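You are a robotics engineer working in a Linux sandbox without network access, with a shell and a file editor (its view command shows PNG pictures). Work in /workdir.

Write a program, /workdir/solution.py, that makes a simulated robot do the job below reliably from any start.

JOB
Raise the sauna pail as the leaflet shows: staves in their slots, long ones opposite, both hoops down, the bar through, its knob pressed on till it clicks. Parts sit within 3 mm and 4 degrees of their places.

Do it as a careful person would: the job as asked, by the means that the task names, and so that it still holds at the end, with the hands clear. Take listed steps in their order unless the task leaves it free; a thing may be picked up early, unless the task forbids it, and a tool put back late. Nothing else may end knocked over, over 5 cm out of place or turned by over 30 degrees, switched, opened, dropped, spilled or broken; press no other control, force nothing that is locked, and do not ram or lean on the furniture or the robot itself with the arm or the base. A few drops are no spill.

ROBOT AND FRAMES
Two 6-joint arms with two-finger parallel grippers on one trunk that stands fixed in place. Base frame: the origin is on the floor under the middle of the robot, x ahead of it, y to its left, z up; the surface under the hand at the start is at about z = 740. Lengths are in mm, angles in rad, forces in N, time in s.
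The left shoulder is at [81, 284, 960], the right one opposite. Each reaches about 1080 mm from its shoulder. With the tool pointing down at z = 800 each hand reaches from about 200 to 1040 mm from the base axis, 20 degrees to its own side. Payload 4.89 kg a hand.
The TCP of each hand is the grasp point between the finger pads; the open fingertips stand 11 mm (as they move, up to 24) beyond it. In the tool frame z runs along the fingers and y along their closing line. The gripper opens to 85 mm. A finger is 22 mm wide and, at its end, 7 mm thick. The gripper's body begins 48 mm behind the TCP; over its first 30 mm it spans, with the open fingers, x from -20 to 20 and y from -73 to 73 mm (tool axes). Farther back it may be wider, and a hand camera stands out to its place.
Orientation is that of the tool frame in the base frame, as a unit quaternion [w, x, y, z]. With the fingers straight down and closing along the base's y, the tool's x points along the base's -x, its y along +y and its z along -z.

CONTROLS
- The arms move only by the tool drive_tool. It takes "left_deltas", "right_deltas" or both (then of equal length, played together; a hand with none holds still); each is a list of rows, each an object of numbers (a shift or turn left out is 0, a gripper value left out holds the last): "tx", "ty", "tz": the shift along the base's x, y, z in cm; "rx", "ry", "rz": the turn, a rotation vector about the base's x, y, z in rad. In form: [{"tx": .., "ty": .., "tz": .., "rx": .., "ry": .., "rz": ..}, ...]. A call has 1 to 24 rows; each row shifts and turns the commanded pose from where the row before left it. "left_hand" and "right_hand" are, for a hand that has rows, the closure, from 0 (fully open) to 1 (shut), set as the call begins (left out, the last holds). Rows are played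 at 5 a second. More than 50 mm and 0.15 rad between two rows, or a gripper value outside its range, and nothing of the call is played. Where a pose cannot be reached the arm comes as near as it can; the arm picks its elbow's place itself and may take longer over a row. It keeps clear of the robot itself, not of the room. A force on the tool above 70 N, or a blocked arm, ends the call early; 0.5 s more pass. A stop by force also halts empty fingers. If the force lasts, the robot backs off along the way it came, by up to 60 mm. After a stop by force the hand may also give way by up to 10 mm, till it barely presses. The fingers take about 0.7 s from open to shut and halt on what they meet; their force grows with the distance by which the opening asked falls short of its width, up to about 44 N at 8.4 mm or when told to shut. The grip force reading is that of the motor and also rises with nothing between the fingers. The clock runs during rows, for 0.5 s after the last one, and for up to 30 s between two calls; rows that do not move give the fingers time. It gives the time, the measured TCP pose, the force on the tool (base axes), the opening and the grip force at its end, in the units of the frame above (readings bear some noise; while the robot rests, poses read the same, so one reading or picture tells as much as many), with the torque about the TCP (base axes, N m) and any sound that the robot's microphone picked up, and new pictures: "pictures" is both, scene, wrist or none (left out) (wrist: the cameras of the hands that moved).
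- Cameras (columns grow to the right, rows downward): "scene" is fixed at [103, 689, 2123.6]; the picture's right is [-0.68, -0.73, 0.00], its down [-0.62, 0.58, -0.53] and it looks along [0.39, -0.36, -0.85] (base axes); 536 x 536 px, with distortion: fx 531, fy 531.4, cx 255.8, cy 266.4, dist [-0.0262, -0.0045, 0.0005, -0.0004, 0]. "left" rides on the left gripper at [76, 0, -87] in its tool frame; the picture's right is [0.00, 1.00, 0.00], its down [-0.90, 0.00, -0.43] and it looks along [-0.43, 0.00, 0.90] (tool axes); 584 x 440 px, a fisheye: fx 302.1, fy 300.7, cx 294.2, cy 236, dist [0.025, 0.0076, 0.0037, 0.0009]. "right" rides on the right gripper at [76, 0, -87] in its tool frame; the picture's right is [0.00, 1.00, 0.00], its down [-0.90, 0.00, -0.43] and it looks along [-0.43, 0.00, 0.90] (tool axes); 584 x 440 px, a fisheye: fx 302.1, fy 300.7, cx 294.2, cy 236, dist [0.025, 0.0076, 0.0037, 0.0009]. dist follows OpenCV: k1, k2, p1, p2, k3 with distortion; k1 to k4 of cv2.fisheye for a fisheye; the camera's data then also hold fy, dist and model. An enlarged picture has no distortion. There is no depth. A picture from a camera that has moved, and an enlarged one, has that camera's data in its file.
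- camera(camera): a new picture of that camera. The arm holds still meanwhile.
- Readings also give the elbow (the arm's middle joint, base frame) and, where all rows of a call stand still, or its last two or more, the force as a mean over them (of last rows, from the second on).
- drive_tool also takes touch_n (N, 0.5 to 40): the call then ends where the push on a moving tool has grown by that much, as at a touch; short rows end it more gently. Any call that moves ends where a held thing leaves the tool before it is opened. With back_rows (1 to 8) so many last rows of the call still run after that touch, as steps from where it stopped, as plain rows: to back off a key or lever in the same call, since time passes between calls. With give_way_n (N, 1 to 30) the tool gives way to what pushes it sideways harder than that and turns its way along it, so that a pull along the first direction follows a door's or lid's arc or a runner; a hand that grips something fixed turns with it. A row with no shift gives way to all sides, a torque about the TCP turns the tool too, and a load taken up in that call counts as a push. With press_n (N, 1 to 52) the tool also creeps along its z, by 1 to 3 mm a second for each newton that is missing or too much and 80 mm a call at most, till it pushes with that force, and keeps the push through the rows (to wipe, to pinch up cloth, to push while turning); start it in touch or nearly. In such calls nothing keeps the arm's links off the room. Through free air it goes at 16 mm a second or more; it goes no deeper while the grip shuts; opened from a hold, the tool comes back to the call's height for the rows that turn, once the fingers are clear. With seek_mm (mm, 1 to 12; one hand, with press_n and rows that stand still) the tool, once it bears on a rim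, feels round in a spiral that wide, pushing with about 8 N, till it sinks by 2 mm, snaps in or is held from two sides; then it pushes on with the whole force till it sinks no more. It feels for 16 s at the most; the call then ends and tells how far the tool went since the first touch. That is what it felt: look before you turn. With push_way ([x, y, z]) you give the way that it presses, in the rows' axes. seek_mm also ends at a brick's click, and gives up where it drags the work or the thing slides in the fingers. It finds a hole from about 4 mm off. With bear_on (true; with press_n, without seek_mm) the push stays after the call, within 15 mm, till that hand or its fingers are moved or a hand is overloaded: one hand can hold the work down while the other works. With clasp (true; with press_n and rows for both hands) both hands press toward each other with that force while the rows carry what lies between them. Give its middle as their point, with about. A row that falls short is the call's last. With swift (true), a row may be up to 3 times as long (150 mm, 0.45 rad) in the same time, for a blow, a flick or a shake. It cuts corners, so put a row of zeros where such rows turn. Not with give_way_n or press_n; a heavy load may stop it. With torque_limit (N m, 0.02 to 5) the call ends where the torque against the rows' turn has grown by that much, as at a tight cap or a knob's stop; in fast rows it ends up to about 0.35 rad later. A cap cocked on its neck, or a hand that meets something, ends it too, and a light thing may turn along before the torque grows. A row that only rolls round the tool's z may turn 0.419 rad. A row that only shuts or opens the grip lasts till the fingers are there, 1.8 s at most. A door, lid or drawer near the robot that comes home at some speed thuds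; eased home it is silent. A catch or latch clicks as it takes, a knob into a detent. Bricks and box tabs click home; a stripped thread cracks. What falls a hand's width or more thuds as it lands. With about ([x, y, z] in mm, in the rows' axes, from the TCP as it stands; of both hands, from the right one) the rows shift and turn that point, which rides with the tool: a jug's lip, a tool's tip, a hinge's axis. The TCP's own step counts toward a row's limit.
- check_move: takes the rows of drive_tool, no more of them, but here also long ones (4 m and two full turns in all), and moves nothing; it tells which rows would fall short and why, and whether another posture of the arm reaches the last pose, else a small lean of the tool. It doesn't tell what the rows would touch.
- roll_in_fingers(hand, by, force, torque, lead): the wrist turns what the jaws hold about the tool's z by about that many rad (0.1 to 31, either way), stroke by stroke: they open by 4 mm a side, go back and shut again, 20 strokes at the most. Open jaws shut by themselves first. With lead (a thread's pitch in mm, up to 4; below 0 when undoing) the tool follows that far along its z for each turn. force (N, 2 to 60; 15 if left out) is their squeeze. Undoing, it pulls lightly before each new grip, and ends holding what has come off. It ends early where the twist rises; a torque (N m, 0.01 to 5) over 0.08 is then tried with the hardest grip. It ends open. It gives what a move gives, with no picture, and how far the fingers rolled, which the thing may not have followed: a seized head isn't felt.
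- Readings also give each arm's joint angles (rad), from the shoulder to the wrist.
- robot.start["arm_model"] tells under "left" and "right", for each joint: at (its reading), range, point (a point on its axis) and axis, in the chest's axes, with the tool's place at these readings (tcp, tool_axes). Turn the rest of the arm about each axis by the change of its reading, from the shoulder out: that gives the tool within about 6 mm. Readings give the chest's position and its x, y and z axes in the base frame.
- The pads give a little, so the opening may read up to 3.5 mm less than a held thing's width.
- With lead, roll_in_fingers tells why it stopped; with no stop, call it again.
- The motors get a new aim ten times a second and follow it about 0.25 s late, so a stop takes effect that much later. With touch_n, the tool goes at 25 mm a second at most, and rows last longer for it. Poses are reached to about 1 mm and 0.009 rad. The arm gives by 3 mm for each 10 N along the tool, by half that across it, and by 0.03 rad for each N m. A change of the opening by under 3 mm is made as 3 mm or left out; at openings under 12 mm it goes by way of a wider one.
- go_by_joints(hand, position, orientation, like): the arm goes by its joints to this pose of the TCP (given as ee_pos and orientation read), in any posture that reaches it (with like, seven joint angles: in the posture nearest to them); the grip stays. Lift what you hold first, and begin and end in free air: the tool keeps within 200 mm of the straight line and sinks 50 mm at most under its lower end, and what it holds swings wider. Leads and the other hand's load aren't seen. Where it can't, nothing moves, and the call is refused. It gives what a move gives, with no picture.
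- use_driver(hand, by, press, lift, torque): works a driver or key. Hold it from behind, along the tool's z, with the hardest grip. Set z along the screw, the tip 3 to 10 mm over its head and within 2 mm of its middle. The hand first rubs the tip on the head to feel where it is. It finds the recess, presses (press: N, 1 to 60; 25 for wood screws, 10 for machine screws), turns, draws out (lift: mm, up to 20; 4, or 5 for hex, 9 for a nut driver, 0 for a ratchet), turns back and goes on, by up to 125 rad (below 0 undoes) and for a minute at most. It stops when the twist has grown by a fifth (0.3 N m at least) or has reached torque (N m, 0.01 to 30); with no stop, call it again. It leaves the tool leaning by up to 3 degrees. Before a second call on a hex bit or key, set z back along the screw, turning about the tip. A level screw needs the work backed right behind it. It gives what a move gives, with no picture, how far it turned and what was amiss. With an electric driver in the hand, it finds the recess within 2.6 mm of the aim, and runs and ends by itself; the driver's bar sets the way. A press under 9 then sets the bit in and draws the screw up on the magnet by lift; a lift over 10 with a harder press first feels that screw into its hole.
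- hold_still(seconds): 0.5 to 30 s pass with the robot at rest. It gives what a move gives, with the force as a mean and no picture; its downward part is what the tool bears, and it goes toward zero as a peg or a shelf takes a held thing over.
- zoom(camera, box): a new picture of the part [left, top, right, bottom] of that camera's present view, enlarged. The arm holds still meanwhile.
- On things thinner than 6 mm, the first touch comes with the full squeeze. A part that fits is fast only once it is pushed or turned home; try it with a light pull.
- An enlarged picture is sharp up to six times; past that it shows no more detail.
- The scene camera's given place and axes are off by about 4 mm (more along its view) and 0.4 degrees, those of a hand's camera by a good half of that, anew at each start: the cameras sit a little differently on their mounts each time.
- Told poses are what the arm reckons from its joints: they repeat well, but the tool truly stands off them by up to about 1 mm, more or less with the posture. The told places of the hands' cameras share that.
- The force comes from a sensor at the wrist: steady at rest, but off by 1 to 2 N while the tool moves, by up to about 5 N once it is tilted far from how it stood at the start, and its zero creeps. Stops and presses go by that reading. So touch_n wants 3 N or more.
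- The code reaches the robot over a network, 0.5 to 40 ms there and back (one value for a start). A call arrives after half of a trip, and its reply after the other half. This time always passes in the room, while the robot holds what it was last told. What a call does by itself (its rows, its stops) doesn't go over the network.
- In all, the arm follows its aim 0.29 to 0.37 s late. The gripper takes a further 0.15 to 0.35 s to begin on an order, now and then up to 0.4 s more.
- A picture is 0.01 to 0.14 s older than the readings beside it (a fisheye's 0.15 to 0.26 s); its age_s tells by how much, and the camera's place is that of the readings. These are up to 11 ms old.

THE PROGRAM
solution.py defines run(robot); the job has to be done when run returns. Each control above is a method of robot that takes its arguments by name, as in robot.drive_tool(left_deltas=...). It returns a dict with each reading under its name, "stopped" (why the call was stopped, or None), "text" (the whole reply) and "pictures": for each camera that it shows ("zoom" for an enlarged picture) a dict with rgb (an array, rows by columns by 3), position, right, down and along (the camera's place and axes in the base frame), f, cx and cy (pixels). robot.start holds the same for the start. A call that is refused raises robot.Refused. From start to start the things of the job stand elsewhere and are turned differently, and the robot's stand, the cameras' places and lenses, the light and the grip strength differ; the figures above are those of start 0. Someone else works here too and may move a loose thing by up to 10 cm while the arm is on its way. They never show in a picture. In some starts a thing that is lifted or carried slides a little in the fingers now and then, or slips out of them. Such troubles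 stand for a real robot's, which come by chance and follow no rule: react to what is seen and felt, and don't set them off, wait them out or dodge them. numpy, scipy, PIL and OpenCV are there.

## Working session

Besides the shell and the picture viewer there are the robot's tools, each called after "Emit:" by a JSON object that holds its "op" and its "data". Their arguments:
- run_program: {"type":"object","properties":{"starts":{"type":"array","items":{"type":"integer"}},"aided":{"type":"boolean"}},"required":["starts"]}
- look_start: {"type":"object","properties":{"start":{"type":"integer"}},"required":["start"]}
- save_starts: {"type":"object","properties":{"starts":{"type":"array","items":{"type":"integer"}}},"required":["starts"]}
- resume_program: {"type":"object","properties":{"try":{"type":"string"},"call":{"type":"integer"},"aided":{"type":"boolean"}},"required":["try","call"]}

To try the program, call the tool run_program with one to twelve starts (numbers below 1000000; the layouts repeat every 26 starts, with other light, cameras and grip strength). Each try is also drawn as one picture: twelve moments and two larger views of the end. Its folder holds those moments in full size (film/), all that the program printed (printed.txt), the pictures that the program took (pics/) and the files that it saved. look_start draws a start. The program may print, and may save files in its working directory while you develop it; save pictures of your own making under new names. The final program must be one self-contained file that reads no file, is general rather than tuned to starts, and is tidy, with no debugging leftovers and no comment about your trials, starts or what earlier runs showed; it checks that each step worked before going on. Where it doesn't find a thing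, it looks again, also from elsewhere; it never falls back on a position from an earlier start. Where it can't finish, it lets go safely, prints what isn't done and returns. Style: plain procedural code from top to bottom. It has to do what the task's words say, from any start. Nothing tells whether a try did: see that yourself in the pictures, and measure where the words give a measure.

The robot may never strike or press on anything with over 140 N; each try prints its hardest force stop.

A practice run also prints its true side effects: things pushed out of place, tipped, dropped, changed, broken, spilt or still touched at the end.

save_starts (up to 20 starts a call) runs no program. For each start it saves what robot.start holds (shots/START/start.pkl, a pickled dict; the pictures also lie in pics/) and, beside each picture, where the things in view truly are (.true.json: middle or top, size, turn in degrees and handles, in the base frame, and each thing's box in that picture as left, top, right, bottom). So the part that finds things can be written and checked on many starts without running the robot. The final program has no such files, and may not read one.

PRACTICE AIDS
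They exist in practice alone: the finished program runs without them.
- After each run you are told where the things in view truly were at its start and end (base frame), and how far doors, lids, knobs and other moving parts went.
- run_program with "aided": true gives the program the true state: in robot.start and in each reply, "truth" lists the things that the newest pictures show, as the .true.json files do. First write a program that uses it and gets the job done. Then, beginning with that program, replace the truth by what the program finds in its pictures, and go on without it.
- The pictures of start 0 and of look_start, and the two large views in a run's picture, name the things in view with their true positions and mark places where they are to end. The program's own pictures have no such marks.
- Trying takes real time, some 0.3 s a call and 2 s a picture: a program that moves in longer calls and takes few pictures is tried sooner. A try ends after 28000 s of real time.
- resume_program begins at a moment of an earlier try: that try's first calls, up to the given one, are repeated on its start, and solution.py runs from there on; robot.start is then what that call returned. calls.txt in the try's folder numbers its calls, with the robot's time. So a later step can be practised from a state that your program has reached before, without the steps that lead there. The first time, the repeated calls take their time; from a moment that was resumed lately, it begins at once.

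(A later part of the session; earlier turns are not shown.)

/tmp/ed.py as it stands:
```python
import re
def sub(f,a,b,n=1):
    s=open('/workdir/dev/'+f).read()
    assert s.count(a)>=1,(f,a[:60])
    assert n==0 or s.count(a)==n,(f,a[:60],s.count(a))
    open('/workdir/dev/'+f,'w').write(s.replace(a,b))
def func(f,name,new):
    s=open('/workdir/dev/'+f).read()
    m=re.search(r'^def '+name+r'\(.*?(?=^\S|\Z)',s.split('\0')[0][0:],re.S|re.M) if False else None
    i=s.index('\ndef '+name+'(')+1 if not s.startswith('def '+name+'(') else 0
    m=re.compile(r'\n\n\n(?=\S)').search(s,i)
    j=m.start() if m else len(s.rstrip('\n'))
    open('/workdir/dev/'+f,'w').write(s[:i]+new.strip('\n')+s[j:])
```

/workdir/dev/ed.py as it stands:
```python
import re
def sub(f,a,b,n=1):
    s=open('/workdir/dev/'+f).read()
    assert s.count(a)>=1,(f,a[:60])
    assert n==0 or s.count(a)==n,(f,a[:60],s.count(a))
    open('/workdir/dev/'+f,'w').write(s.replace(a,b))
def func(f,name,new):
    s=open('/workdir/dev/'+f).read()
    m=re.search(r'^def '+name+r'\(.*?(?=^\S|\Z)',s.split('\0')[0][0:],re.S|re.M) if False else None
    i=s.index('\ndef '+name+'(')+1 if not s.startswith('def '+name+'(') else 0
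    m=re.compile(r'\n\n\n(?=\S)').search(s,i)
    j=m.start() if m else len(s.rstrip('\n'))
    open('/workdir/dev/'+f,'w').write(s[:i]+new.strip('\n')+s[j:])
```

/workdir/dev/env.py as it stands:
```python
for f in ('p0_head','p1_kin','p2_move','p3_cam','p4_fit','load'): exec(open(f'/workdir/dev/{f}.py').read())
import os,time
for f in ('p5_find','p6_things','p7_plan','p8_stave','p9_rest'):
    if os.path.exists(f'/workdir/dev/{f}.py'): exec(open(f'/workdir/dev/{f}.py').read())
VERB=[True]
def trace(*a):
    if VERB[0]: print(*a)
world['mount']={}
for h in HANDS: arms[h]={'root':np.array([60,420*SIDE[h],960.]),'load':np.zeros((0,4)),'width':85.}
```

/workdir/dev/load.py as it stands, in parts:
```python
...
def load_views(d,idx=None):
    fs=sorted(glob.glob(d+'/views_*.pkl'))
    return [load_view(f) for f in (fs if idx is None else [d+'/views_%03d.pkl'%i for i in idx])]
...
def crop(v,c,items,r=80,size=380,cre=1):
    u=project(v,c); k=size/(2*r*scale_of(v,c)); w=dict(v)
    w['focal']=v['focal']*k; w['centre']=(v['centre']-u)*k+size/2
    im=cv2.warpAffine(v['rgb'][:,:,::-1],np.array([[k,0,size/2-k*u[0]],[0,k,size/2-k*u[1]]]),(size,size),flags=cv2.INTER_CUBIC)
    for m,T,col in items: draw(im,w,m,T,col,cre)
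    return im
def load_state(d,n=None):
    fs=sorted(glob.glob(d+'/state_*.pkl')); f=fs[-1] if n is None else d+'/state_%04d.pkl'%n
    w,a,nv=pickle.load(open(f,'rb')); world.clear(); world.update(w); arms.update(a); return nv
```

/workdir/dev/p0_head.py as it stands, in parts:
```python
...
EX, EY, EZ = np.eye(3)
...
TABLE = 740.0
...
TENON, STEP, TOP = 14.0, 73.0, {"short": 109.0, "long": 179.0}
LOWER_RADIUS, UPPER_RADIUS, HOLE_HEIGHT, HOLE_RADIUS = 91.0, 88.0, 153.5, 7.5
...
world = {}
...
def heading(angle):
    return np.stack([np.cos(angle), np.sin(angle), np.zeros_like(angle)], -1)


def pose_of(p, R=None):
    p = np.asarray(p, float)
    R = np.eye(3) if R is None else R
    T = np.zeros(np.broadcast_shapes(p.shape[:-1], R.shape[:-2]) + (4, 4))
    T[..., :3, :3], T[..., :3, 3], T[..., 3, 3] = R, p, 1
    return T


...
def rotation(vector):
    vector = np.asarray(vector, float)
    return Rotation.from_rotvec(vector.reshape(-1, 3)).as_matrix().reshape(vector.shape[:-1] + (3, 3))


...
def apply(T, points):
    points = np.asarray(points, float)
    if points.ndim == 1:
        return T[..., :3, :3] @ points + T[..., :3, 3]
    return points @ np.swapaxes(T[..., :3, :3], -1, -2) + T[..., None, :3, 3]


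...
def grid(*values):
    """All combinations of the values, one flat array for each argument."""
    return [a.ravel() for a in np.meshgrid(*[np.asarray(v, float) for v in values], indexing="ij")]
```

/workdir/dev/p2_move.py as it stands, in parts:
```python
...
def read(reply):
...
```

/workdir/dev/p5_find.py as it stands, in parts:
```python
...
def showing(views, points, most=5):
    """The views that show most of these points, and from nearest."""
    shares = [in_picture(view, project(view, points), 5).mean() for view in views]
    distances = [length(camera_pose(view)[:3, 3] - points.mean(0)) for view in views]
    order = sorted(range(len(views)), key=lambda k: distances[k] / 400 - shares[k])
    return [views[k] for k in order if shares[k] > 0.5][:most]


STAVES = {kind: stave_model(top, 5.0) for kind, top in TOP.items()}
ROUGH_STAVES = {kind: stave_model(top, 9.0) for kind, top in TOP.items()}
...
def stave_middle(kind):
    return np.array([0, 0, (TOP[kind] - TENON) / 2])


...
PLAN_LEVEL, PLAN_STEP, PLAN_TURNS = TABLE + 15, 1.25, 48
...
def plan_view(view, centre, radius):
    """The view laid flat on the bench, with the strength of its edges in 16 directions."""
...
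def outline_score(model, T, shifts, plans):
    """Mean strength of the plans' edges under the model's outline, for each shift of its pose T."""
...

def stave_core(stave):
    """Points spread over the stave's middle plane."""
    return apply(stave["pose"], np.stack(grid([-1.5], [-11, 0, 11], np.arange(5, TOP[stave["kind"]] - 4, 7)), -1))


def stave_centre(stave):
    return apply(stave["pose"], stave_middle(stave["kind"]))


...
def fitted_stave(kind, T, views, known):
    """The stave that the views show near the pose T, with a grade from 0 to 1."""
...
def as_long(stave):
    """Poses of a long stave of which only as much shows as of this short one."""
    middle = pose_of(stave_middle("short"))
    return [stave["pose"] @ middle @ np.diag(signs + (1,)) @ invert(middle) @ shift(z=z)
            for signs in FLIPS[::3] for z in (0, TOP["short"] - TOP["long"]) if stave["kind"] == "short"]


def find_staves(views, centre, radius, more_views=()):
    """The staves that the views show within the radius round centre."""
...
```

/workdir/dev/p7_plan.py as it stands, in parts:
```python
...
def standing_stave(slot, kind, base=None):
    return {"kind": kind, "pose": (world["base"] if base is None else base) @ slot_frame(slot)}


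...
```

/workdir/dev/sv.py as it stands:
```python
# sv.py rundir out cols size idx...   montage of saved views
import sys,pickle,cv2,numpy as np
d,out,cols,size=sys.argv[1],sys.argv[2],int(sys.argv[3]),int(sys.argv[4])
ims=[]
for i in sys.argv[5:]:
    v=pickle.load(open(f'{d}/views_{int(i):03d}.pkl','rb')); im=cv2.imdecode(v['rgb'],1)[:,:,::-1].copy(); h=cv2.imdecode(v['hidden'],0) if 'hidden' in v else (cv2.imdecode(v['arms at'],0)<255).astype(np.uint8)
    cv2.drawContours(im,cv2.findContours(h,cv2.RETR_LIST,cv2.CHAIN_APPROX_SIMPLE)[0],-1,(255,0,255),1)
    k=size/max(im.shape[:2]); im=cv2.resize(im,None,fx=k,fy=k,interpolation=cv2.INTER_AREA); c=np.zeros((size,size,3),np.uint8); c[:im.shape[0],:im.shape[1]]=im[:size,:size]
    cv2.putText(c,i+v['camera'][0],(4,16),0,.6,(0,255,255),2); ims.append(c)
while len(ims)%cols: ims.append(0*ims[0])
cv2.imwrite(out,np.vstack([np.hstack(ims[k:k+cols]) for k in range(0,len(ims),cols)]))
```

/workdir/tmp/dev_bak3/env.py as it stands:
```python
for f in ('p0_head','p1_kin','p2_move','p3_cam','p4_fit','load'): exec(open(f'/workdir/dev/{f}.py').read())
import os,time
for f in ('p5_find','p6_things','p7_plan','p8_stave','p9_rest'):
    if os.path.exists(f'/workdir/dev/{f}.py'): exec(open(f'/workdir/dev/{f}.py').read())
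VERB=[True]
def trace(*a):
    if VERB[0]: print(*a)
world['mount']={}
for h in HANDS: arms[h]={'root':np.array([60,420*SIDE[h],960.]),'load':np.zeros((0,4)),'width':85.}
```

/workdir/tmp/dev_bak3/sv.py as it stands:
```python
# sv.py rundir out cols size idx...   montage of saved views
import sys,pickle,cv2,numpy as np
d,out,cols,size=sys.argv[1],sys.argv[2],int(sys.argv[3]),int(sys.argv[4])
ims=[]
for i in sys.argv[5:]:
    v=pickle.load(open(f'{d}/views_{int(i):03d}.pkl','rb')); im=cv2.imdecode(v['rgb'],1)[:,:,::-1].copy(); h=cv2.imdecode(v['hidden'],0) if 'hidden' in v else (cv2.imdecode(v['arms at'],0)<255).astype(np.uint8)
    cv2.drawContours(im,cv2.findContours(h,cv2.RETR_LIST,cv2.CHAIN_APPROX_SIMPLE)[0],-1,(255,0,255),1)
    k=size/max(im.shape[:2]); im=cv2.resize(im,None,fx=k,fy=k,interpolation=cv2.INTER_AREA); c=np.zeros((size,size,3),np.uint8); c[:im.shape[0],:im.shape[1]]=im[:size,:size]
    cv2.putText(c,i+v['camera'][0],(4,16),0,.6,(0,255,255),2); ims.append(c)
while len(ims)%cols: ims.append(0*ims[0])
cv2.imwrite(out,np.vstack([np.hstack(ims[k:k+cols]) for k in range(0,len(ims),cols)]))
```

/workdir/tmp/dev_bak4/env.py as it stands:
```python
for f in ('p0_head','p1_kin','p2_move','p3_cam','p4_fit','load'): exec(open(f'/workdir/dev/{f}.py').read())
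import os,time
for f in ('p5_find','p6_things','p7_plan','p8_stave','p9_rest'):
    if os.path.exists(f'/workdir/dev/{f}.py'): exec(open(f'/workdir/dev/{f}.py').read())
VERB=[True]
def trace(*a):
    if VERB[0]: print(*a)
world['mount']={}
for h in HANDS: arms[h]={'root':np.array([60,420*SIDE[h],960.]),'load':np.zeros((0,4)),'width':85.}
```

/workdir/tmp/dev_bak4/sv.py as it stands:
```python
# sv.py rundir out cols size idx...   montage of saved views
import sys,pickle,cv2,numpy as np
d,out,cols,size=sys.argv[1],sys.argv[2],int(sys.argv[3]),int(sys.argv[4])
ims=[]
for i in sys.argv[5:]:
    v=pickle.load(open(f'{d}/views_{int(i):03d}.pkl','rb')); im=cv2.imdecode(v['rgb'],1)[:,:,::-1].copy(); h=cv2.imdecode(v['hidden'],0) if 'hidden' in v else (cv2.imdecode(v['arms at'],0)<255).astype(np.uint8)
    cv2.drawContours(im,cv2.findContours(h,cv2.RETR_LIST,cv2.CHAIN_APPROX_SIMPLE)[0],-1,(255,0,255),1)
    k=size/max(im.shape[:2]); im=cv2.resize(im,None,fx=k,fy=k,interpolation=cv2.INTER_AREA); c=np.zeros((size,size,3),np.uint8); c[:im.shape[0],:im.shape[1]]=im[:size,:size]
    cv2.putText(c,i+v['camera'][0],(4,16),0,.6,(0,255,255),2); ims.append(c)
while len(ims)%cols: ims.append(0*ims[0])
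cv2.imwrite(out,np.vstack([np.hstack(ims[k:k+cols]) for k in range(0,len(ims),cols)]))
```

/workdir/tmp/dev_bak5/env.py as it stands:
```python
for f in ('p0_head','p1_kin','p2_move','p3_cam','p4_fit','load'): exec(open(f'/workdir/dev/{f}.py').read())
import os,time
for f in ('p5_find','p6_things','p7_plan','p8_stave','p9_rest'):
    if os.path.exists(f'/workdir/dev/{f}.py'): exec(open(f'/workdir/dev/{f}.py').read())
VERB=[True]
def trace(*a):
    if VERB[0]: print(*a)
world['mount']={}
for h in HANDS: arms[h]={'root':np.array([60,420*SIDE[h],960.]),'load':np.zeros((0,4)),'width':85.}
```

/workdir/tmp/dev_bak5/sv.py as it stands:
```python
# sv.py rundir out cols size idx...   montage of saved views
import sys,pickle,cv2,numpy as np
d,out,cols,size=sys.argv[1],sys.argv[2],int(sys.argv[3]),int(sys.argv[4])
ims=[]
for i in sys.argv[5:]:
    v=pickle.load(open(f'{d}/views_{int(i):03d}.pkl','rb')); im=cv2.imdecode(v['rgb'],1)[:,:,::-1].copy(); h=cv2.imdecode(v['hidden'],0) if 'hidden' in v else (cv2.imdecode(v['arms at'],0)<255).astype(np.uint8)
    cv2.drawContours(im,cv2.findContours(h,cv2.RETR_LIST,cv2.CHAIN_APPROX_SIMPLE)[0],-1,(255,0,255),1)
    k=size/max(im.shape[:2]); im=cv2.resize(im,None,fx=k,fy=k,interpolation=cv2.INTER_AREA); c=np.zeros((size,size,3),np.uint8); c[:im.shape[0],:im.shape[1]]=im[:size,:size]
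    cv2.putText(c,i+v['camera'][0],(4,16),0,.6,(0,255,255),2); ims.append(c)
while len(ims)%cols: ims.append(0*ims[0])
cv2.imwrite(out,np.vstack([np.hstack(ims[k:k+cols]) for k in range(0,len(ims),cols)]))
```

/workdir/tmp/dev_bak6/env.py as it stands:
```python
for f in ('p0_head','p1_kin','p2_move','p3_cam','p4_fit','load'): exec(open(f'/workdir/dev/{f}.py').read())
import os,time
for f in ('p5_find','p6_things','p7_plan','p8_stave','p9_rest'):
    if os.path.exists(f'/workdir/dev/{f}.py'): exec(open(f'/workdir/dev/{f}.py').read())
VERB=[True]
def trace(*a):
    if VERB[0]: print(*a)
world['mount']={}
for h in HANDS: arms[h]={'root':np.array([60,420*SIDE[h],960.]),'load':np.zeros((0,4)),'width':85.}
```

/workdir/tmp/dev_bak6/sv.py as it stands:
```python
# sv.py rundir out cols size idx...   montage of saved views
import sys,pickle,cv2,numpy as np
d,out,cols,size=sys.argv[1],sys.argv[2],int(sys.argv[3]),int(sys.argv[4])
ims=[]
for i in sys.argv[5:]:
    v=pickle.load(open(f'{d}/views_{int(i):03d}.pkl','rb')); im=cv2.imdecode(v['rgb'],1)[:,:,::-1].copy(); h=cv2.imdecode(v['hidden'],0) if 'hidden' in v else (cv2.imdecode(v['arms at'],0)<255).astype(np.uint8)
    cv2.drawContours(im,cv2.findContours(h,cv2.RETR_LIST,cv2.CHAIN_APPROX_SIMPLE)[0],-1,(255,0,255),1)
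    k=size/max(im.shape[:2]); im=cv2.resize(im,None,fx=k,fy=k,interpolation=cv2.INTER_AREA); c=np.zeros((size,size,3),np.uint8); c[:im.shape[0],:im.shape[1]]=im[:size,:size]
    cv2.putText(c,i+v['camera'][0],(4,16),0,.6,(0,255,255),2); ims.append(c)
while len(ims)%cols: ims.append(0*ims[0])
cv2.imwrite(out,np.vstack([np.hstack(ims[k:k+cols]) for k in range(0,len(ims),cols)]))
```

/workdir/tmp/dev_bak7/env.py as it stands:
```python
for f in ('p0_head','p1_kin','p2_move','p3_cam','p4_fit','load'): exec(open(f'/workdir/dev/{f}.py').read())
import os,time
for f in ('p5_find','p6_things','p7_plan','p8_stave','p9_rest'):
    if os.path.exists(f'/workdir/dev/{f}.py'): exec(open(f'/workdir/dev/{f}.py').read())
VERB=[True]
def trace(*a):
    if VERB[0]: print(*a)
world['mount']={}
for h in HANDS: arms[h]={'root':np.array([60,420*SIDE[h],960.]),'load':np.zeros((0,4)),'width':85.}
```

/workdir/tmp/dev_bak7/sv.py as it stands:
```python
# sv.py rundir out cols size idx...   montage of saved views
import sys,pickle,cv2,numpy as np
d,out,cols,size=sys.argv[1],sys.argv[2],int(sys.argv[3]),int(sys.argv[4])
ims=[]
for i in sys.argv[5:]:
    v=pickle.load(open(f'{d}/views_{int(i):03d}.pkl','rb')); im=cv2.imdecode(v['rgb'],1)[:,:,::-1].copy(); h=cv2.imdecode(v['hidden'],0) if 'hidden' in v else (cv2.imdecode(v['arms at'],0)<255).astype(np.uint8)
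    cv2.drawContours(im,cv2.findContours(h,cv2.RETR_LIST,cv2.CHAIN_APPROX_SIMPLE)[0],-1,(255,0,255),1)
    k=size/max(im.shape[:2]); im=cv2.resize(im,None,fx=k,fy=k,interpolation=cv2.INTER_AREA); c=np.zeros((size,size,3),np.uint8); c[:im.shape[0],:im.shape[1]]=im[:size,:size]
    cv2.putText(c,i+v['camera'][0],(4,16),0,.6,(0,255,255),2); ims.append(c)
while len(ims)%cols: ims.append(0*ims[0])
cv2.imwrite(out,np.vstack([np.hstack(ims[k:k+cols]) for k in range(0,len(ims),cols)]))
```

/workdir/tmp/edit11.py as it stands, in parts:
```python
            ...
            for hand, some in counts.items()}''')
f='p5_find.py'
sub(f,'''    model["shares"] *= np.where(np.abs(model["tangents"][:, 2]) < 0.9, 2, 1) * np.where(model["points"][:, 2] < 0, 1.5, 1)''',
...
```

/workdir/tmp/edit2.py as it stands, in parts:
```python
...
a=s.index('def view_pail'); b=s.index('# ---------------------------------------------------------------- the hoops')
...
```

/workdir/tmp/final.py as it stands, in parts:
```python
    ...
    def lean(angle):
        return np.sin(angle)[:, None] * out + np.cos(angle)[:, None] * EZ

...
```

View /workdir/runs/026_start76/film.png

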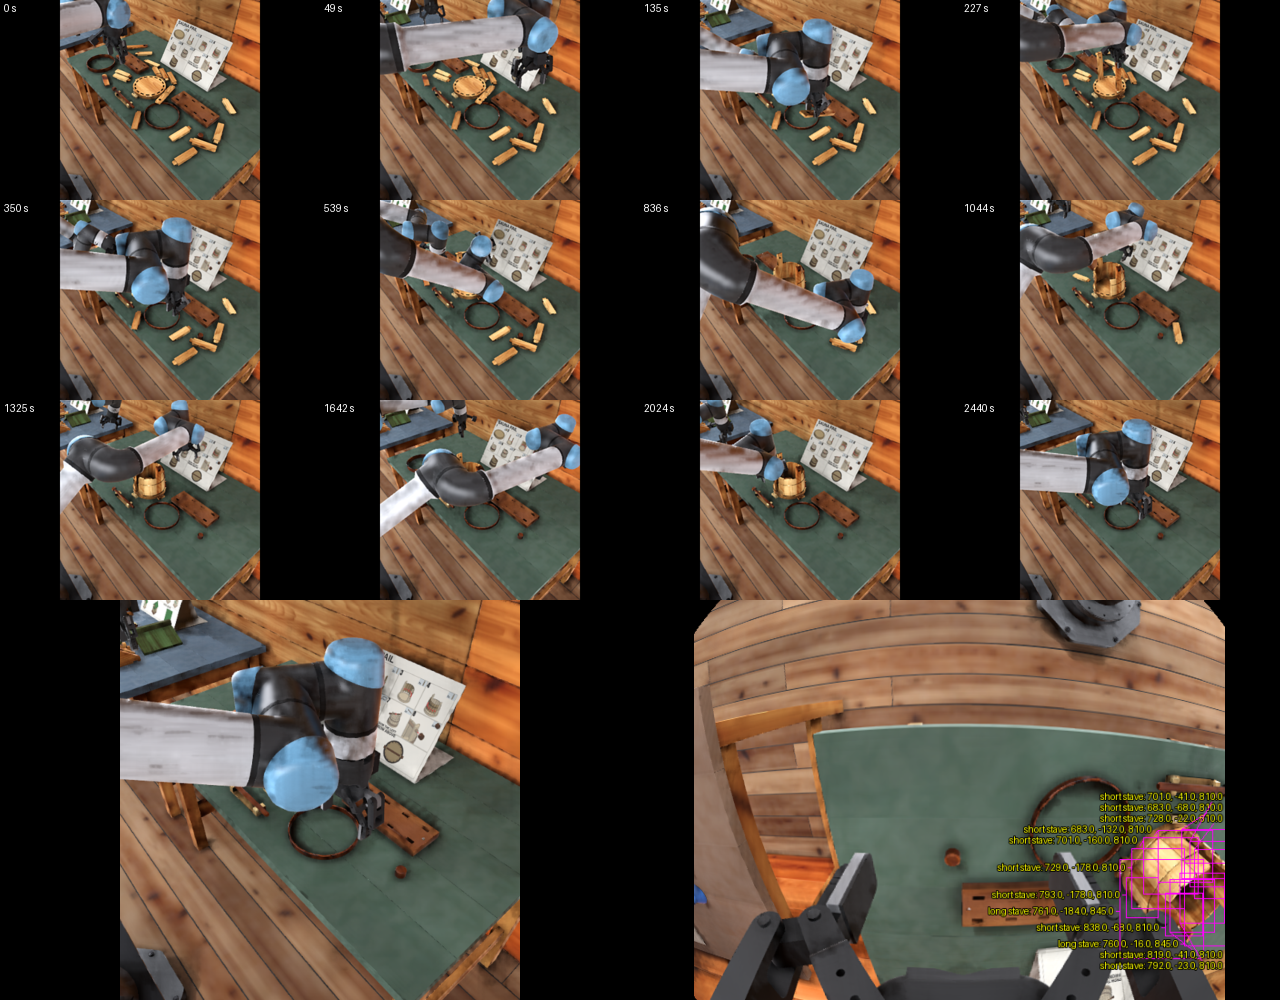

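```bash
cd /workdir; sed -n 226,282p runs/026_start76/log.txt | cut -c1-260 | grep -v "thing\|trim"
```

```text
[ 939.8|1440| 116]    seat 11 (0.0, 0.0) lag [ 0.35 -1.08  0.  ] at [ 0.49  0.59 -0.07] force [-0.46 -1.49  5.7 ] 10.4
[ 944.7|1448| 116]    stands 11 views 172 0.81 [-0.01  0.59 -0.51]
[ 944.7|1448| 116] === slot 10 short calls 602
[ 947.3|1450| 116]    late width left 85.0
[ 953.6|1459| 118] look left [718.82 114.97] views 174 left 3 [('s', 719.0, 115.0, 748.0, 0.85), ('s', 686.0, 86.0, 748.0, 0.86)]
[ 953.6|1459| 118] pick left short [718.92 115.42 748.31] 8.1 (np.float64(98.0), array([38.,  0.]), np.float64(-1.0)) 55.0
[ 960.2|1464| 118]    check view 177 0.97 [-1.23  1.78 -0.11]
[ 966.2|1468| 118]    shut 31.2 [-1.2 -0.7  0.2]
[ 968.7|1471| 118] meet left [770.55 129.72 914.37] [ 0.42 -0.82 -0.38] [-0.25  0.84 -0.48] grasp [ 0.  0. -3.] [0. 0. 1.] 14.0
[ 972.3|1474| 118] TROUBLE the part slipped out of the left hand
[ 974.4|1477| 118]    TEXT ['heard: thud'] {'left_hand': 0.44705882352941173}
[ 982.9|1488| 121] look left [770.7 130.2] views 178 left 3 [('s', 686.0, 87.0, 747.0, 0.82), ('s', 802.0, -2.0, 800.0, 0.68)]
[1012.0|1531| 124] easel 0.68 [238.   -36.   -24.37] 0.0
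[1012.0|1562| 151] survey 3 views 181 [('s', 686.0, 87.0, 748.0, 0.77), ('s', 801.0, -576.0, 748.0, 0.7), ('l', 803.0, -2.0, 839.0, 0.5)]
[1048.6|1595| 157] look right [802.92  -1.52] views 205 left 2 []
[1060.1|1606| 159] look left [686.41  86.82] views 208 left 2 [('s', 686.0, 87.0, 748.0, 0.84)]
[1060.1|1607| 159] pick left short [686.41  86.7  747.97] 0.6 (np.float64(48.0), array([0., 0.]), np.float64(5.0)) 55.0
[1065.6|1611| 159]    check view 211 0.94 [ 0.01 -1.1  -0.15]
[1071.4|1615| 159]    shut 33.5 [-0.4 -0.1  0.9]
[1073.9|1619| 159] meet left [770.55 129.72 914.37] [-0.16 -0.78 -0.61] [ 0.58  0.43 -0.69] grasp [ -1.5   0.  104. ] [ 0.  0. -1.] 11.0
[1078.5|1626| 159] held left right views 212 short 0.82 [ 2.4  -0.94 -0.27] [0.23 0.1  0.27] w 32.8 [0.85 0.62 0.47 0.48]
[1083.3|1631| 159]    taken 10.4 [-1.1  1.8  2.3] [-0.5 -2.4 -0.6]
[1092.2|1643| 160] held right right views 214 short 0.75 [-0.69 -0.13  0.31] [-0.31  0.62  0.  ] w 10.4 [0.98 0.57 0.48 0.48]
[1102.8|1658| 160]    touched right left 3.5 [-0.8  1.   0.7]
[1102.8|1658| 160]    seat 10 (0.0, 0.0) lag [-0.16 -1.64  0.  ] at [-0.83  0.34 -0.93] force [-0.15 -1.27  0.7 ] 10.4
[1107.3|1666| 160]    stands 10 views 216 0.76 [ 0.42  1.19 -1.12]
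[1107.3|1666| 160] === slot 9 short calls 707
[1114.6|1674| 161] look right [ 801.24 -575.64] views 218 left 1 [('s', 801.0, -576.0, 747.0, 0.87)]
[1114.6|1674| 161] pick right short [ 800.64 -575.53  746.65] 0.6 (np.float64(48.0), array([0., 0.]), np.float64(5.0)) 55.0
[1119.7|1678| 161]    check view 221 0.91 [ 0.02  0.17 -0.05]
[1125.7|1682| 161]    shut 34.1 [0.3 0.8 0.7]
[1128.2|1685| 162] meet right [770.55 129.72 914.37] [ 0.62  0.5  -0.6 ] [-0.02 -0.74 -0.67] grasp [ -1.5   0.  104. ] [ 0.  0. -1.] 11.0
[1144.3|1703| 163] held right left views 222 short 0.86 [-0.95 -1.17  0.5 ] [-0.17  0.83 -1.35] w 34.1 [0.89 0.54 0.5  0.5 ]
[1149.3|1708| 163]    taken 10.4 [-1.2 -1.5  1.4] [-0.5  1.7  1.6]
[1161.8|1725| 163] held left left views 224 short 0.81 [-0.38  0.98  0.27] [ 0.04 -0.02 -0.  ] w 10.4 [1.16 0.6  0.58 0.55]
[1172.3|1738| 163]    seat 9 (0.0, 0.0) lag [-0.94 -0.41  0.  ] at [-0.24  0.99  0.44] force [1.74 0.04 5.3 ] 10.4
[1177.3|1748| 163]    stands 9 views 226 0.82 [-0.15  0.26 -0.4 ]
[1177.3|1748| 163] === slot 8 short calls 749
[1205.3|1792| 167] easel 0.65 [238.   -30.   -24.37] 0.0
[1205.3|1826| 194] survey 2 views 228 [('l', 504.0, -397.0, 753.0, 0.51), ('s', 803.0, 1.0, 801.0, 0.5)]
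[1205.3|1830| 198] TROUBLE no short stave was found that can be taken
[1293.5|1943| 205] easel 0.67 [238.   -32.   -24.37] 0.0
[1293.5|1966| 227] survey 1 views 252 [('s', 827.0, 561.0, 802.0, 0.55)]
```

```bash
cd /workdir; python3 dev/sv.py runs/026_start76 tmp/a.png 3 420 174 175 177 178 179 180 205 206 207
```

```text
(no output)
```

View /workdir/tmp/a.png

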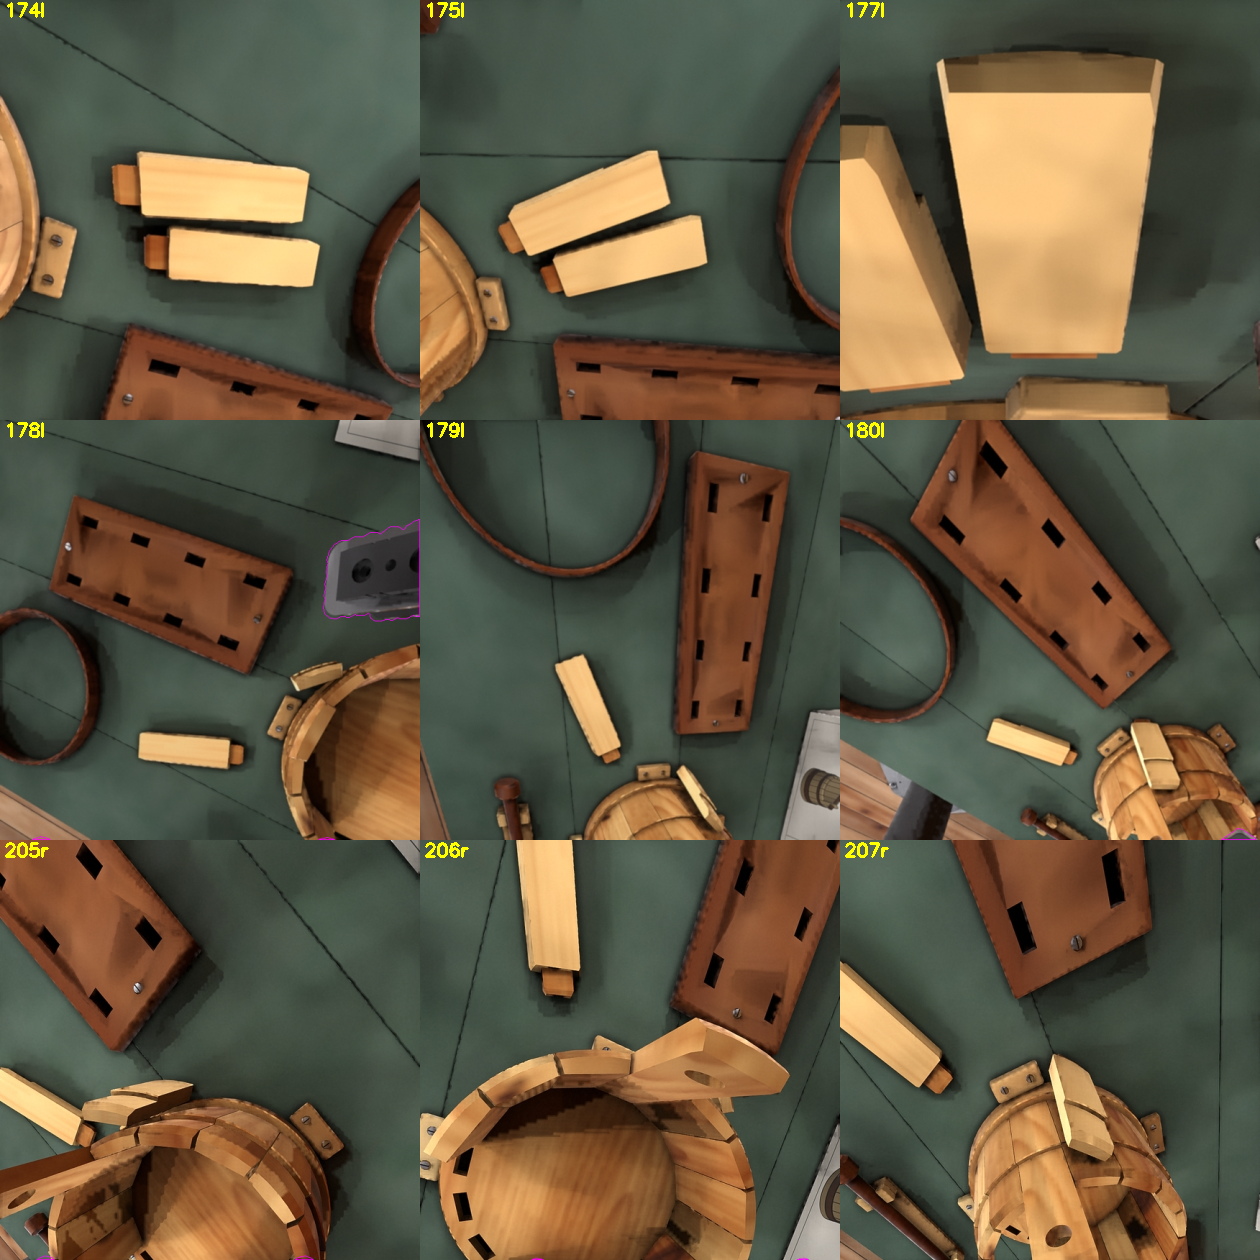

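```bash
cd /workdir; cat > tmp/pk.py <<'EOF'
import glob,re,numpy as np
R=[]
for d in sorted(glob.glob('/workdir/runs/02[0456]_start*')):
    L=open(d+'/log.txt').read().split('\n')
    for i,l in enumerate(L):
        m=re.search(r'\] pick (\w+) (short|long) \[.*?\] ([\d.]+) \(np.float64\((.*?)\), array\(\[(.*?)\]\), np.float64\((.*?)\)\) ([\d.]+)',l)
        if not m: continue
        out='?'; w=None
        for k in L[i+1:i+14]:
            s=re.search(r'shut ([\d.]+)',k)
            if s and w is None: w=float(s.group(1))
            if 'TROUBLE' in k and 'no way' not in k: out=k.split('TROUBLE')[1][:34]; break
            if ' taken ' in k or '] park' in k: out='ok'; break
        R.append((float(m.group(3)),d[-11:],m.group(2),float(m.group(4)),m.group(5),float(m.group(6)),float(m.group(7)),w,out))
R.sort()
import collections
for lo,hi in ((0,1.2),(1.2,2),(2,3),(3,4),(4,5),(5,6.5),(6.5,9),(9,99)):
    S=[r for r in R if lo<=r[0]<hi]; print(lo,hi,len(S),dict(collections.Counter(r[-1] for r in S)))
for r in R:
    if r[0]>=5 or 'slipped' in r[-1]: print(*r)
EOF
python3 tmp/pk.py; grep -l "thud" runs/02[0456]_start*/log.txt | wc -l;  grep -c "thud" runs/02[0456]_start*/log.txt | grep -v ":0"
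```

```text
7
runs/020_start43/log.txt:3
runs/020_start46/log.txt:1
runs/024_start50/log.txt:1
runs/024_start54/log.txt:1
runs/025_start65/log.txt:1
runs/026_start76/log.txt:1
runs/026_start84/log.txt:1Traceback (most recent call last):
  File "/workdir/tmp/pk.py", line 15, in <module>
    R.sort()
    ~~~~~~^^
TypeError: '<' not supported between instances of 'float' and 'NoneType'
```

```bash
cd /workdir; sed -i 's/R.sort()/R.sort(key=lambda r:r[0])/' tmp/pk.py; python3 tmp/pk.py; for s in 020_start43 020_start46 024_start50 024_start54 025_start65 026_start84; do echo == $s; grep -B6 -A1 thud runs/$s/log.txt | grep "pick\|TROUBLE\|thud\|shut\|meet" | cut -c1-170; done
```

```text
0 1.2 607 {'ok': 568, ' the fingers met something on thei': 6, " the part didn't stay in the finge": 25, " the part isn't where it was": 3, ' the part slipped out of the left ': 3, '?': 2}
1.2 2 103 {'ok': 99, " the part didn't stay in the finge": 2, ' no place to look from': 1, ' the fingers met something on thei': 1}
2 3 47 {'ok': 42, " the part didn't stay in the finge": 2, ' the fingers met something on thei': 2, " the part isn't where it was": 1}
3 4 29 {'ok': 26, " the part didn't stay in the finge": 1, ' the part slipped out of the right': 1, ' the fingers met something on thei': 1}
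4 5 22 {'ok': 22}
5 6.5 14 {'ok': 14}
6.5 9 9 {'ok': 8, ' the part slipped out of the left ': 1}
9 99 6 {'ok': 4, " the part didn't stay in the finge": 1, ' the fingers met something on thei': 1}
0.4 024_start55 short 48.0 0., 0. 6.1 55.0 33.8  the part slipped out of the left 
0.6 024_start55 short 48.0 0., 0. 6.1 55.0 33.1  the part slipped out of the left 
1.1 025_start72 short 48.0 0., 0. 3.5 55.0 33.6  the part slipped out of the left 
3.7 024_start55 short 68.0 12.,  0. 3.5 55.0 33.4  the part slipped out of the right
5.0 026_start77 short 28.0 0., 0. 6.1 55.0 34.8 ok
5.0 026_start78 long 88.0 -12.,   6. -1.0 55.0 31.9 ok
5.0 026_start85 short 78.0 12.,  0. 3.5 46.0 33.6 ok
5.1 026_start76 short 18.0 25.,  6. -1.0 55.0 34.8 ok
5.2 026_start82 short 58.0  0., 12. -6.0 23.0 13.5 ok
5.3 024_start50 long 128.0 -12.,  -6. 3.5 55.0 33.6 ok
5.3 024_start53 short 38.0  0., 12. 3.5 55.0 32.9 ok
5.4 020_start42 short 78.0 25.,  0. 1.5 46.0 33.2 ok
5.7 024_start50 short 18.0 0., 0. 5.0 55.0 34.0 ok
5.8 026_start79 short 98.0 -12.,   0. 5.0 55.0 33.3 ok
6.0 024_start56 short 78.0 -12.,   6. -6.0 23.0 13.7 ok
6.1 025_start62 short 28.0 -12.,   6. -1.0 55.0 30.7 ok
6.1 026_start79 short 28.0 -12.,  12. 1.5 55.0 32.7 ok
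6.3 025_start65 short 58.0 12.,  0. 3.5 46.0 33.6 ok
6.6 026_start78 short 48.0 -25.,  12. -1.0 55.0 33.1 ok
6.7 020_start46 short 8.0 -38.,   0. -3.5 55.0 31.5 ok
6.8 025_start63 short 58.0 0., 6. 5.0 46.0 34.3 ok
6.8 026_start78 short 98.0 25.,  0. 1.5 55.0 33.1 ok
6.9 024_start58 short 8.0 -25.,   0. -3.5 46.0 31.7 ok
7.0 025_start72 short 8.0 -38.,   0. -3.5 55.0 31.4 ok
7.2 025_start63 short 28.0 25., 12. -1.0 55.0 33.6 ok
7.3 026_start82 long 28.0 -12., -12. 3.5 46.0 33.9 ok
8.1 026_start76 short 98.0 38.,  0. -1.0 55.0 31.2  the part slipped out of the left 
10.3 026_start75 short 98.0 25., 12. 1.5 55.0 33.3 ok
10.4 020_start41 short 98.0 25., -6. -1.0 55.0 31.2 ok
10.5 020_start49 short 98.0 25., 12. 1.5 55.0 32.9 ok
11.2 020_start41 short 98.0 12.,  0. -3.5 55.0 30.4  the part didn't stay in the finge
12.4 025_start67 short 98.0 25., -6. -3.5 55.0 30.7 ok
13.1 024_start58 short 28.0   0., -25. 6.1 46.0 None  the fingers met something on thei
== 020_start43
[ 137.7| 408|  58] pick left long [881.03 392.25 755.83] 0.5 (np.float64(78.0), array([0., 0.]), np.float64(9.0)) 55.0
[ 149.7| 416|  58]    shut 34.5 [-0.5  0.   0.6]
[ 152.5| 419|  58]    TEXT ['heard: thud', 'stopped in row 3 (left hand): the held thing left the tool; the commanded pose is now the measured one'] {}
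[ 152.5| 419|  58] TROUBLE the part didn't stay in the fingers
[ 546.7| 864|  87] pick left short [ 505.85 -221.55  747.12] 1.3 (np.float64(28.0), array([0., 0.]), np.float64(6.1)) 55.0
[ 558.3| 871|  87]    shut 33.9 [-0.5 -0.1  0.7]
[ 561.1| 874|  87]    TEXT ['heard: thud', 'stopped in row 3 (left hand): the held thing left the tool; the commanded pose is now the measured one'] {}
[ 561.1| 874|  87] TROUBLE the part didn't stay in the fingers
[ 786.3|1102| 106] pick left short [839.79 442.93 747.07] 0.6 (np.float64(48.0), array([0., 0.]), np.float64(5.0)) 55.0
[ 797.9|1110| 107]    shut 33.9 [-0.7  0.6  0.1]
[ 800.4|1113| 107] meet left [ 640.41 -280.57  913.74] [ 0.51 -0.5  -0.7 ] [-0.05  0.78 -0.63] grasp [ -1.5    1.69 105.  ] [ 0.   -0.14 -0.99] 11.0
[ 833.9|1152| 108]    TEXT ['heard: thud', 'stopped in row 20 (right hand): the held thing left the tool; the commanded pose is now the measured one'] {'swift': True}
== 020_start46
[ 802.5|1090|  90] pick right short [ 556.19 -649.99  746.7 ] 0.4 (np.float64(48.0), array([0., 0.]), np.float64(5.0)) 55.0
[ 813.5|1097|  90]    shut 34.5 [-0.1 -0.4  0.4]
[ 816.1|1100|  90] meet right [720.12  79.9  914.04] [ 0.62  0.5  -0.6 ] [-0.04 -0.75 -0.66] grasp [ -1.5   0.  104. ] [ 0.  0. -1.] 11.0
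[ 846.9|1136|  92]    TEXT ['heard: thud', 'stopped in row 18 (left hand): the held thing left the tool; the commanded pose is now the measured one'] {'swift': True}
== 024_start50
[1037.1|1409|  90] meet right [ 689.84 -330.07  913.61] [ 0.19  0.85 -0.49] [ 0.27 -0.52 -0.81] grasp [ 0.  0. -3.] [0. 0. 1.] 14.0
[1056.3|1427|  91]    TEXT ['heard: thud'] {}
== 024_start54
[1104.8|1714| 104] meet right [639.01 179.41 973.92] [ 0.18  0.95 -0.23] [-0.11 -0.99  0.12] grasp [ -1.5   -6.69 175.  ] [ 0.    0.14 -0.99] 11.0
[1122.2|1738| 105]    TEXT ['heard: thud'] {'left_hand': 0.7058823529411764}
== 025_start65
[1421.3|1843| 131] pick right knob [ 674.06 -378.95  750.48] 1.6 (array([-0.14,  0.69, -0.71]), array([-0.14,  0.69,  0.71])) 48.0
[1432.0|1851| 131]    shut 25.9 [0.3 0.3 0.1]
[1439.7|1863| 131]    TEXT ['heard: thud', 'stopped in row 23 (right hand): the held thing left the tool; the commanded pose is now the measured one'] {'swift': True, 'le
[1439.7|1863| 131] TROUBLE the part slipped out of the right hand
== 026_start84
[ 136.6| 471|  67] pick right long [ 846.69 -271.62  760.87] 0.5 (np.float64(78.0), array([0., 0.]), np.float64(9.0)) 55.0
[ 150.5| 482|  67]    shut 34.4 [0.  0.6 3.3]
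[ 153.1| 485|  67]    TEXT ['heard: thud', 'stopped in row 3 (right hand): the held thing left the tool; the commanded pose is now the measured one'] {}
[ 153.1| 485|  67] TROUBLE the part didn't stay in the fingers
```

```bash
cd /workdir; ls runs/026_start76/state*; cat > tmp/tl.py <<'EOF'
exec(open('/workdir/dev/env.py').read())
d='/workdir/runs/026_start76'; load_state(d,707); print(world['placed'].keys(), world['base'][:3,3])
V=load_views(d,[178,179,180]); S=find_staves(V,np.array([770.7,130.2,755]),200.)
st=[s for s in S if stave_centre(s)[2]>780][0]; print(st['grade'],st['pose']); pickle.dump(st,open('/workdir/tmp/lean.pkl','wb'))
known=[standing_stave(k,v) for k,v in world['placed'].items()]
ims=[]
for idx in ([178,179,180],[205,206,207],range(181,205),range(228,252),range(252,306)):
    V=load_views(d,idx)
    for kn in ([],known):
        t=time.time(); r=[fitted_stave(k,T,V,kn) for k,T in [('short',st['pose'])]+[('long',T) for T in as_long(st)]]
        print(idx[0],len(kn),[round(float(f['grade']),2) for f in r],stave_centre(r[0]),r[0]['pose'][:3,2],round(time.time()-t,1))
    ims+=[crop(v,stave_centre(st),[(STAVES['short'],r[0]['pose'],(0,255,0))],80,300,0) for v in showing(V,apply(st['pose'],STAVES['short']['corners']))[:4]]
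while len(ims)%4: ims.append(0*ims[0])
cv2.imwrite('/workdir/tmp/a.png',np.vstack([np.hstack(ims[i:i+4]) for i in range(0,min(len(ims),16),4)]))
EOF
python3 tmp/tl.py
```

```text
runs/026_start76/state_0062.pkl
runs/026_start76/state_0080.pkl
runs/026_start76/state_0107.pkl
runs/026_start76/state_0144.pkl
runs/026_start76/state_0182.pkl
runs/026_start76/state_0219.pkl
runs/026_start76/state_0259.pkl
runs/026_start76/state_0302.pkl
runs/026_start76/state_0340.pkl
runs/026_start76/state_0378.pkl
runs/026_start76/state_0418.pkl
runs/026_start76/state_0485.pkl
runs/026_start76/state_0524.pkl
runs/026_start76/state_0564.pkl
runs/026_start76/state_0602.pkl
runs/026_start76/state_0707.pkl
runs/026_start76/state_0749.pkl
dict_keys([4, 12, 3, 13, 14, 2, 1, 15, 0, 5, 6, 7, 11, 10]) [ 760.55 -100.28  764.37]
0.6773716193124644 [[  0.75  -0.66  -0.07 804.72]
 [  0.66   0.75  -0.06   1.02]
 [  0.09   0.     1.   752.44]
 [  0.     0.     0.     1.  ]]
178 0 [0.81, 0.61, 0.0, 0.0, 0.46] [801.45  -1.49 802.05] [-0.08 -0.07  0.99] 0.1
178 14 [0.81, 0.62, 0.0, 0.0, 0.46] [801.45  -1.48 802.05] [-0.08 -0.07  0.99] 0.3
205 0 [0.66, 0.47, 0.0, 0.0, 0.24] [801.04  -1.94 801.88] [-0.08 -0.07  0.99] 0.1
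205 14 [0.79, 0.47, 0.0, 0.0, 0.27] [801.05  -1.92 801.92] [-0.08 -0.07  0.99] 0.1
181 0 [0.71, 0.63, 0.0, 0.0, 0.39] [802.3   -1.55 803.2 ] [-0.08 -0.07  0.99] 0.1
181 14 [0.74, 0.63, 0.0, 0.0, 0.38] [802.3   -1.53 803.26] [-0.08 -0.07  0.99] 0.3
228 0 [0.63, 0.33, 0.0, 0.0, 0.25] [801.86  -1.46 802.67] [-0.08 -0.07  0.99] 0.1
228 14 [0.7, 0.35, 0.0, 0.0, 0.28] [801.88  -1.42 802.82] [-0.08 -0.07  0.99] 0.2
252 0 [0.8, 0.32, 0.0, 0.0, 0.29] [801.88  -2.14 802.64] [-0.08 -0.07  0.99] 0.2
252 14 [0.8, 0.31, 0.0, 0.0, 0.31] [801.89  -2.14 802.7 ] [-0.08 -0.07  0.99] 0.3
```

View /workdir/tmp/a.png

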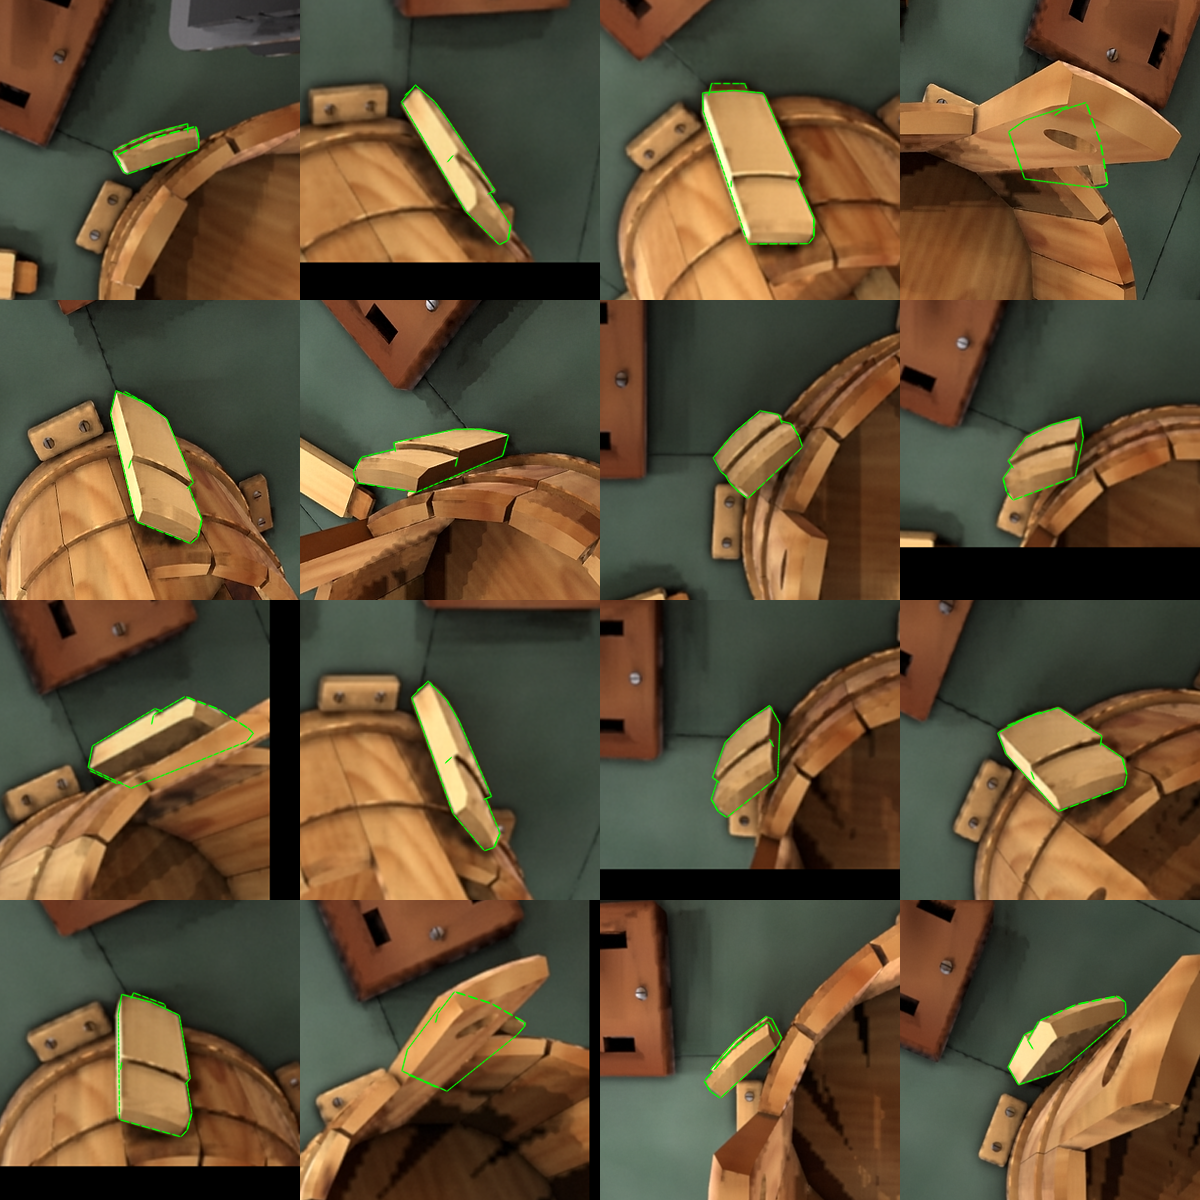

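```bash
cd /workdir; cat > tmp/edit12.py <<'EOF'
import sys; sys.path.insert(0,'/workdir/dev')
from ed import sub, func
f='p5_find.py'
sub(f,'''def stave_core(stave):''','''def leaning_guesses(plans):
    """Poses of short staves that lean against the pail from outside, with their scores."""
    size, half, guesses = len(plans[0]["seen"]) * PLAN_STEP, (TENON + TOP["short"]) / 2, []
    aside, out, lift = grid(0.036 * np.arange(-12, 13), UPPER_RADIUS + np.array([6, 10, 14]), [2, 12])
    for angle, tilt, up in itertools.product(np.arange(24) * np.pi / 12, np.radians([4, 12, 22, 33, 45, 56]), (1, -1)):
        lean = rotation(angle * EZ) @ rotation(-tilt * EY)
        tops = world["base"][:3, 3] * [1, 1, 0] + out[:, None] * heading(angle + aside)
        middles = tops + (TABLE + lift + 2 * half * lean[2, 2])[:, None] * EZ - half * lean[:, 2]
        middles = middles[(np.abs(middles[:, :2] - plans[0]["low"] - size / 2) < size / 2 - 30).all(1)]
        if len(middles):
            T = pose_of(middles[0], lean @ np.diag([1, up, up])) @ pose_of(-stave_middle("short"))
            scores = outline_score(ROUGH_STAVES["short"], T, middles - middles[0], plans)
            guesses.append((scores.max(), "short", pose_of(middles[scores.argmax()] - middles[0]) @ T))
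    return sorted((guess for guess in guesses if guess[0] > 0.55), key=lambda guess: -guess[0])[:12]


def stave_core(stave):''')
EOF
python3 tmp/edit12.py; cat > tmp/tl.py <<'EOF'
exec(open('/workdir/dev/env.py').read())
d='/workdir/runs/026_start76'; load_state(d,707)
st=pickle.load(open('/workdir/tmp/lean.pkl','rb')); known=[standing_stave(k,v) for k,v in world['placed'].items()]
def test(idx,c,r,more=()):
    V=load_views(d,idx); t=time.time(); plans=[plan_view(v,c,r+55) for v in V]; G=leaning_guesses(plans); print(idx,round(time.time()-t,1),'s')
    for s,k,T in G:
        fs=[fitted_stave(k,T,V,kn) for kn in ([],known)]
        print('   ',round(s,2),apply(T,stave_middle(k)),T[:3,2],'->',[round(float(f['grade']),2) for f in fs],stave_centre(fs[1]))
test([178,179,180],np.array([770.7,130.2,755]),200.)
test([205,206,207],np.array([803,-1.5,755]),145.)
EOF
python3 tmp/tl.py
```

```text
[178, 179, 180] 0.4 s
    0.92 [798.89  -1.55 803.35] [-0.05 -0.05  1.  ] -> [0.81, 0.81] [801.45  -1.49 802.05]
    0.77 [800.49  -1.82 803.35] [-0.03 -0.06  1.  ] -> [0.81, 0.81] [801.44  -1.49 801.99]
    0.76 [802.13  -3.04 812.16] [ 0.15  0.15 -0.98] -> [0.62, 0.62] [800.9   -1.73 808.62]
    0.72 [802.31  -2.88 803.35] [ 0.05  0.05 -1.  ] -> [0.53, 0.53] [802.01  -2.31 800.59]
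    0.7 [802.13  -3.04 802.16] [-0.15 -0.15  0.98] -> [0.8, 0.63] [800.97  -1.28 804.77]
    0.68 [801.78  -1.9  802.16] [ 0.1   0.18 -0.98] -> [0.51, 0.5] [800.94  -2.64 801.55]
    0.65 [798.61  -0.7  802.16] [-0.1  -0.18  0.98] -> [0.64, 0.62] [800.63  -1.9  804.77]
    0.58 [804.05  -2.95 802.16] [ 0.05  0.2  -0.98] -> [0.38, 0.37] [802.79  -3.02 803.34]
    0.58 [800.49  -1.82 803.35] [ 0.03  0.06 -1.  ] -> [0.49, 0.49] [801.03   0.   806.65]
[205, 206, 207] 0.4 s
    0.65 [798.89  -1.55 803.35] [-0.05 -0.05  1.  ] -> [0.66, 0.79] [801.05  -1.92 801.92]
    0.56 [802.13  -3.04 802.16] [ 0.15  0.15 -0.98] -> [0.53, 0.62] [800.81  -2.03 805.24]
    0.56 [802.31  -2.88 803.35] [ 0.05  0.05 -1.  ] -> [0.47, 0.49] [803.34  -0.66 803.85]
```

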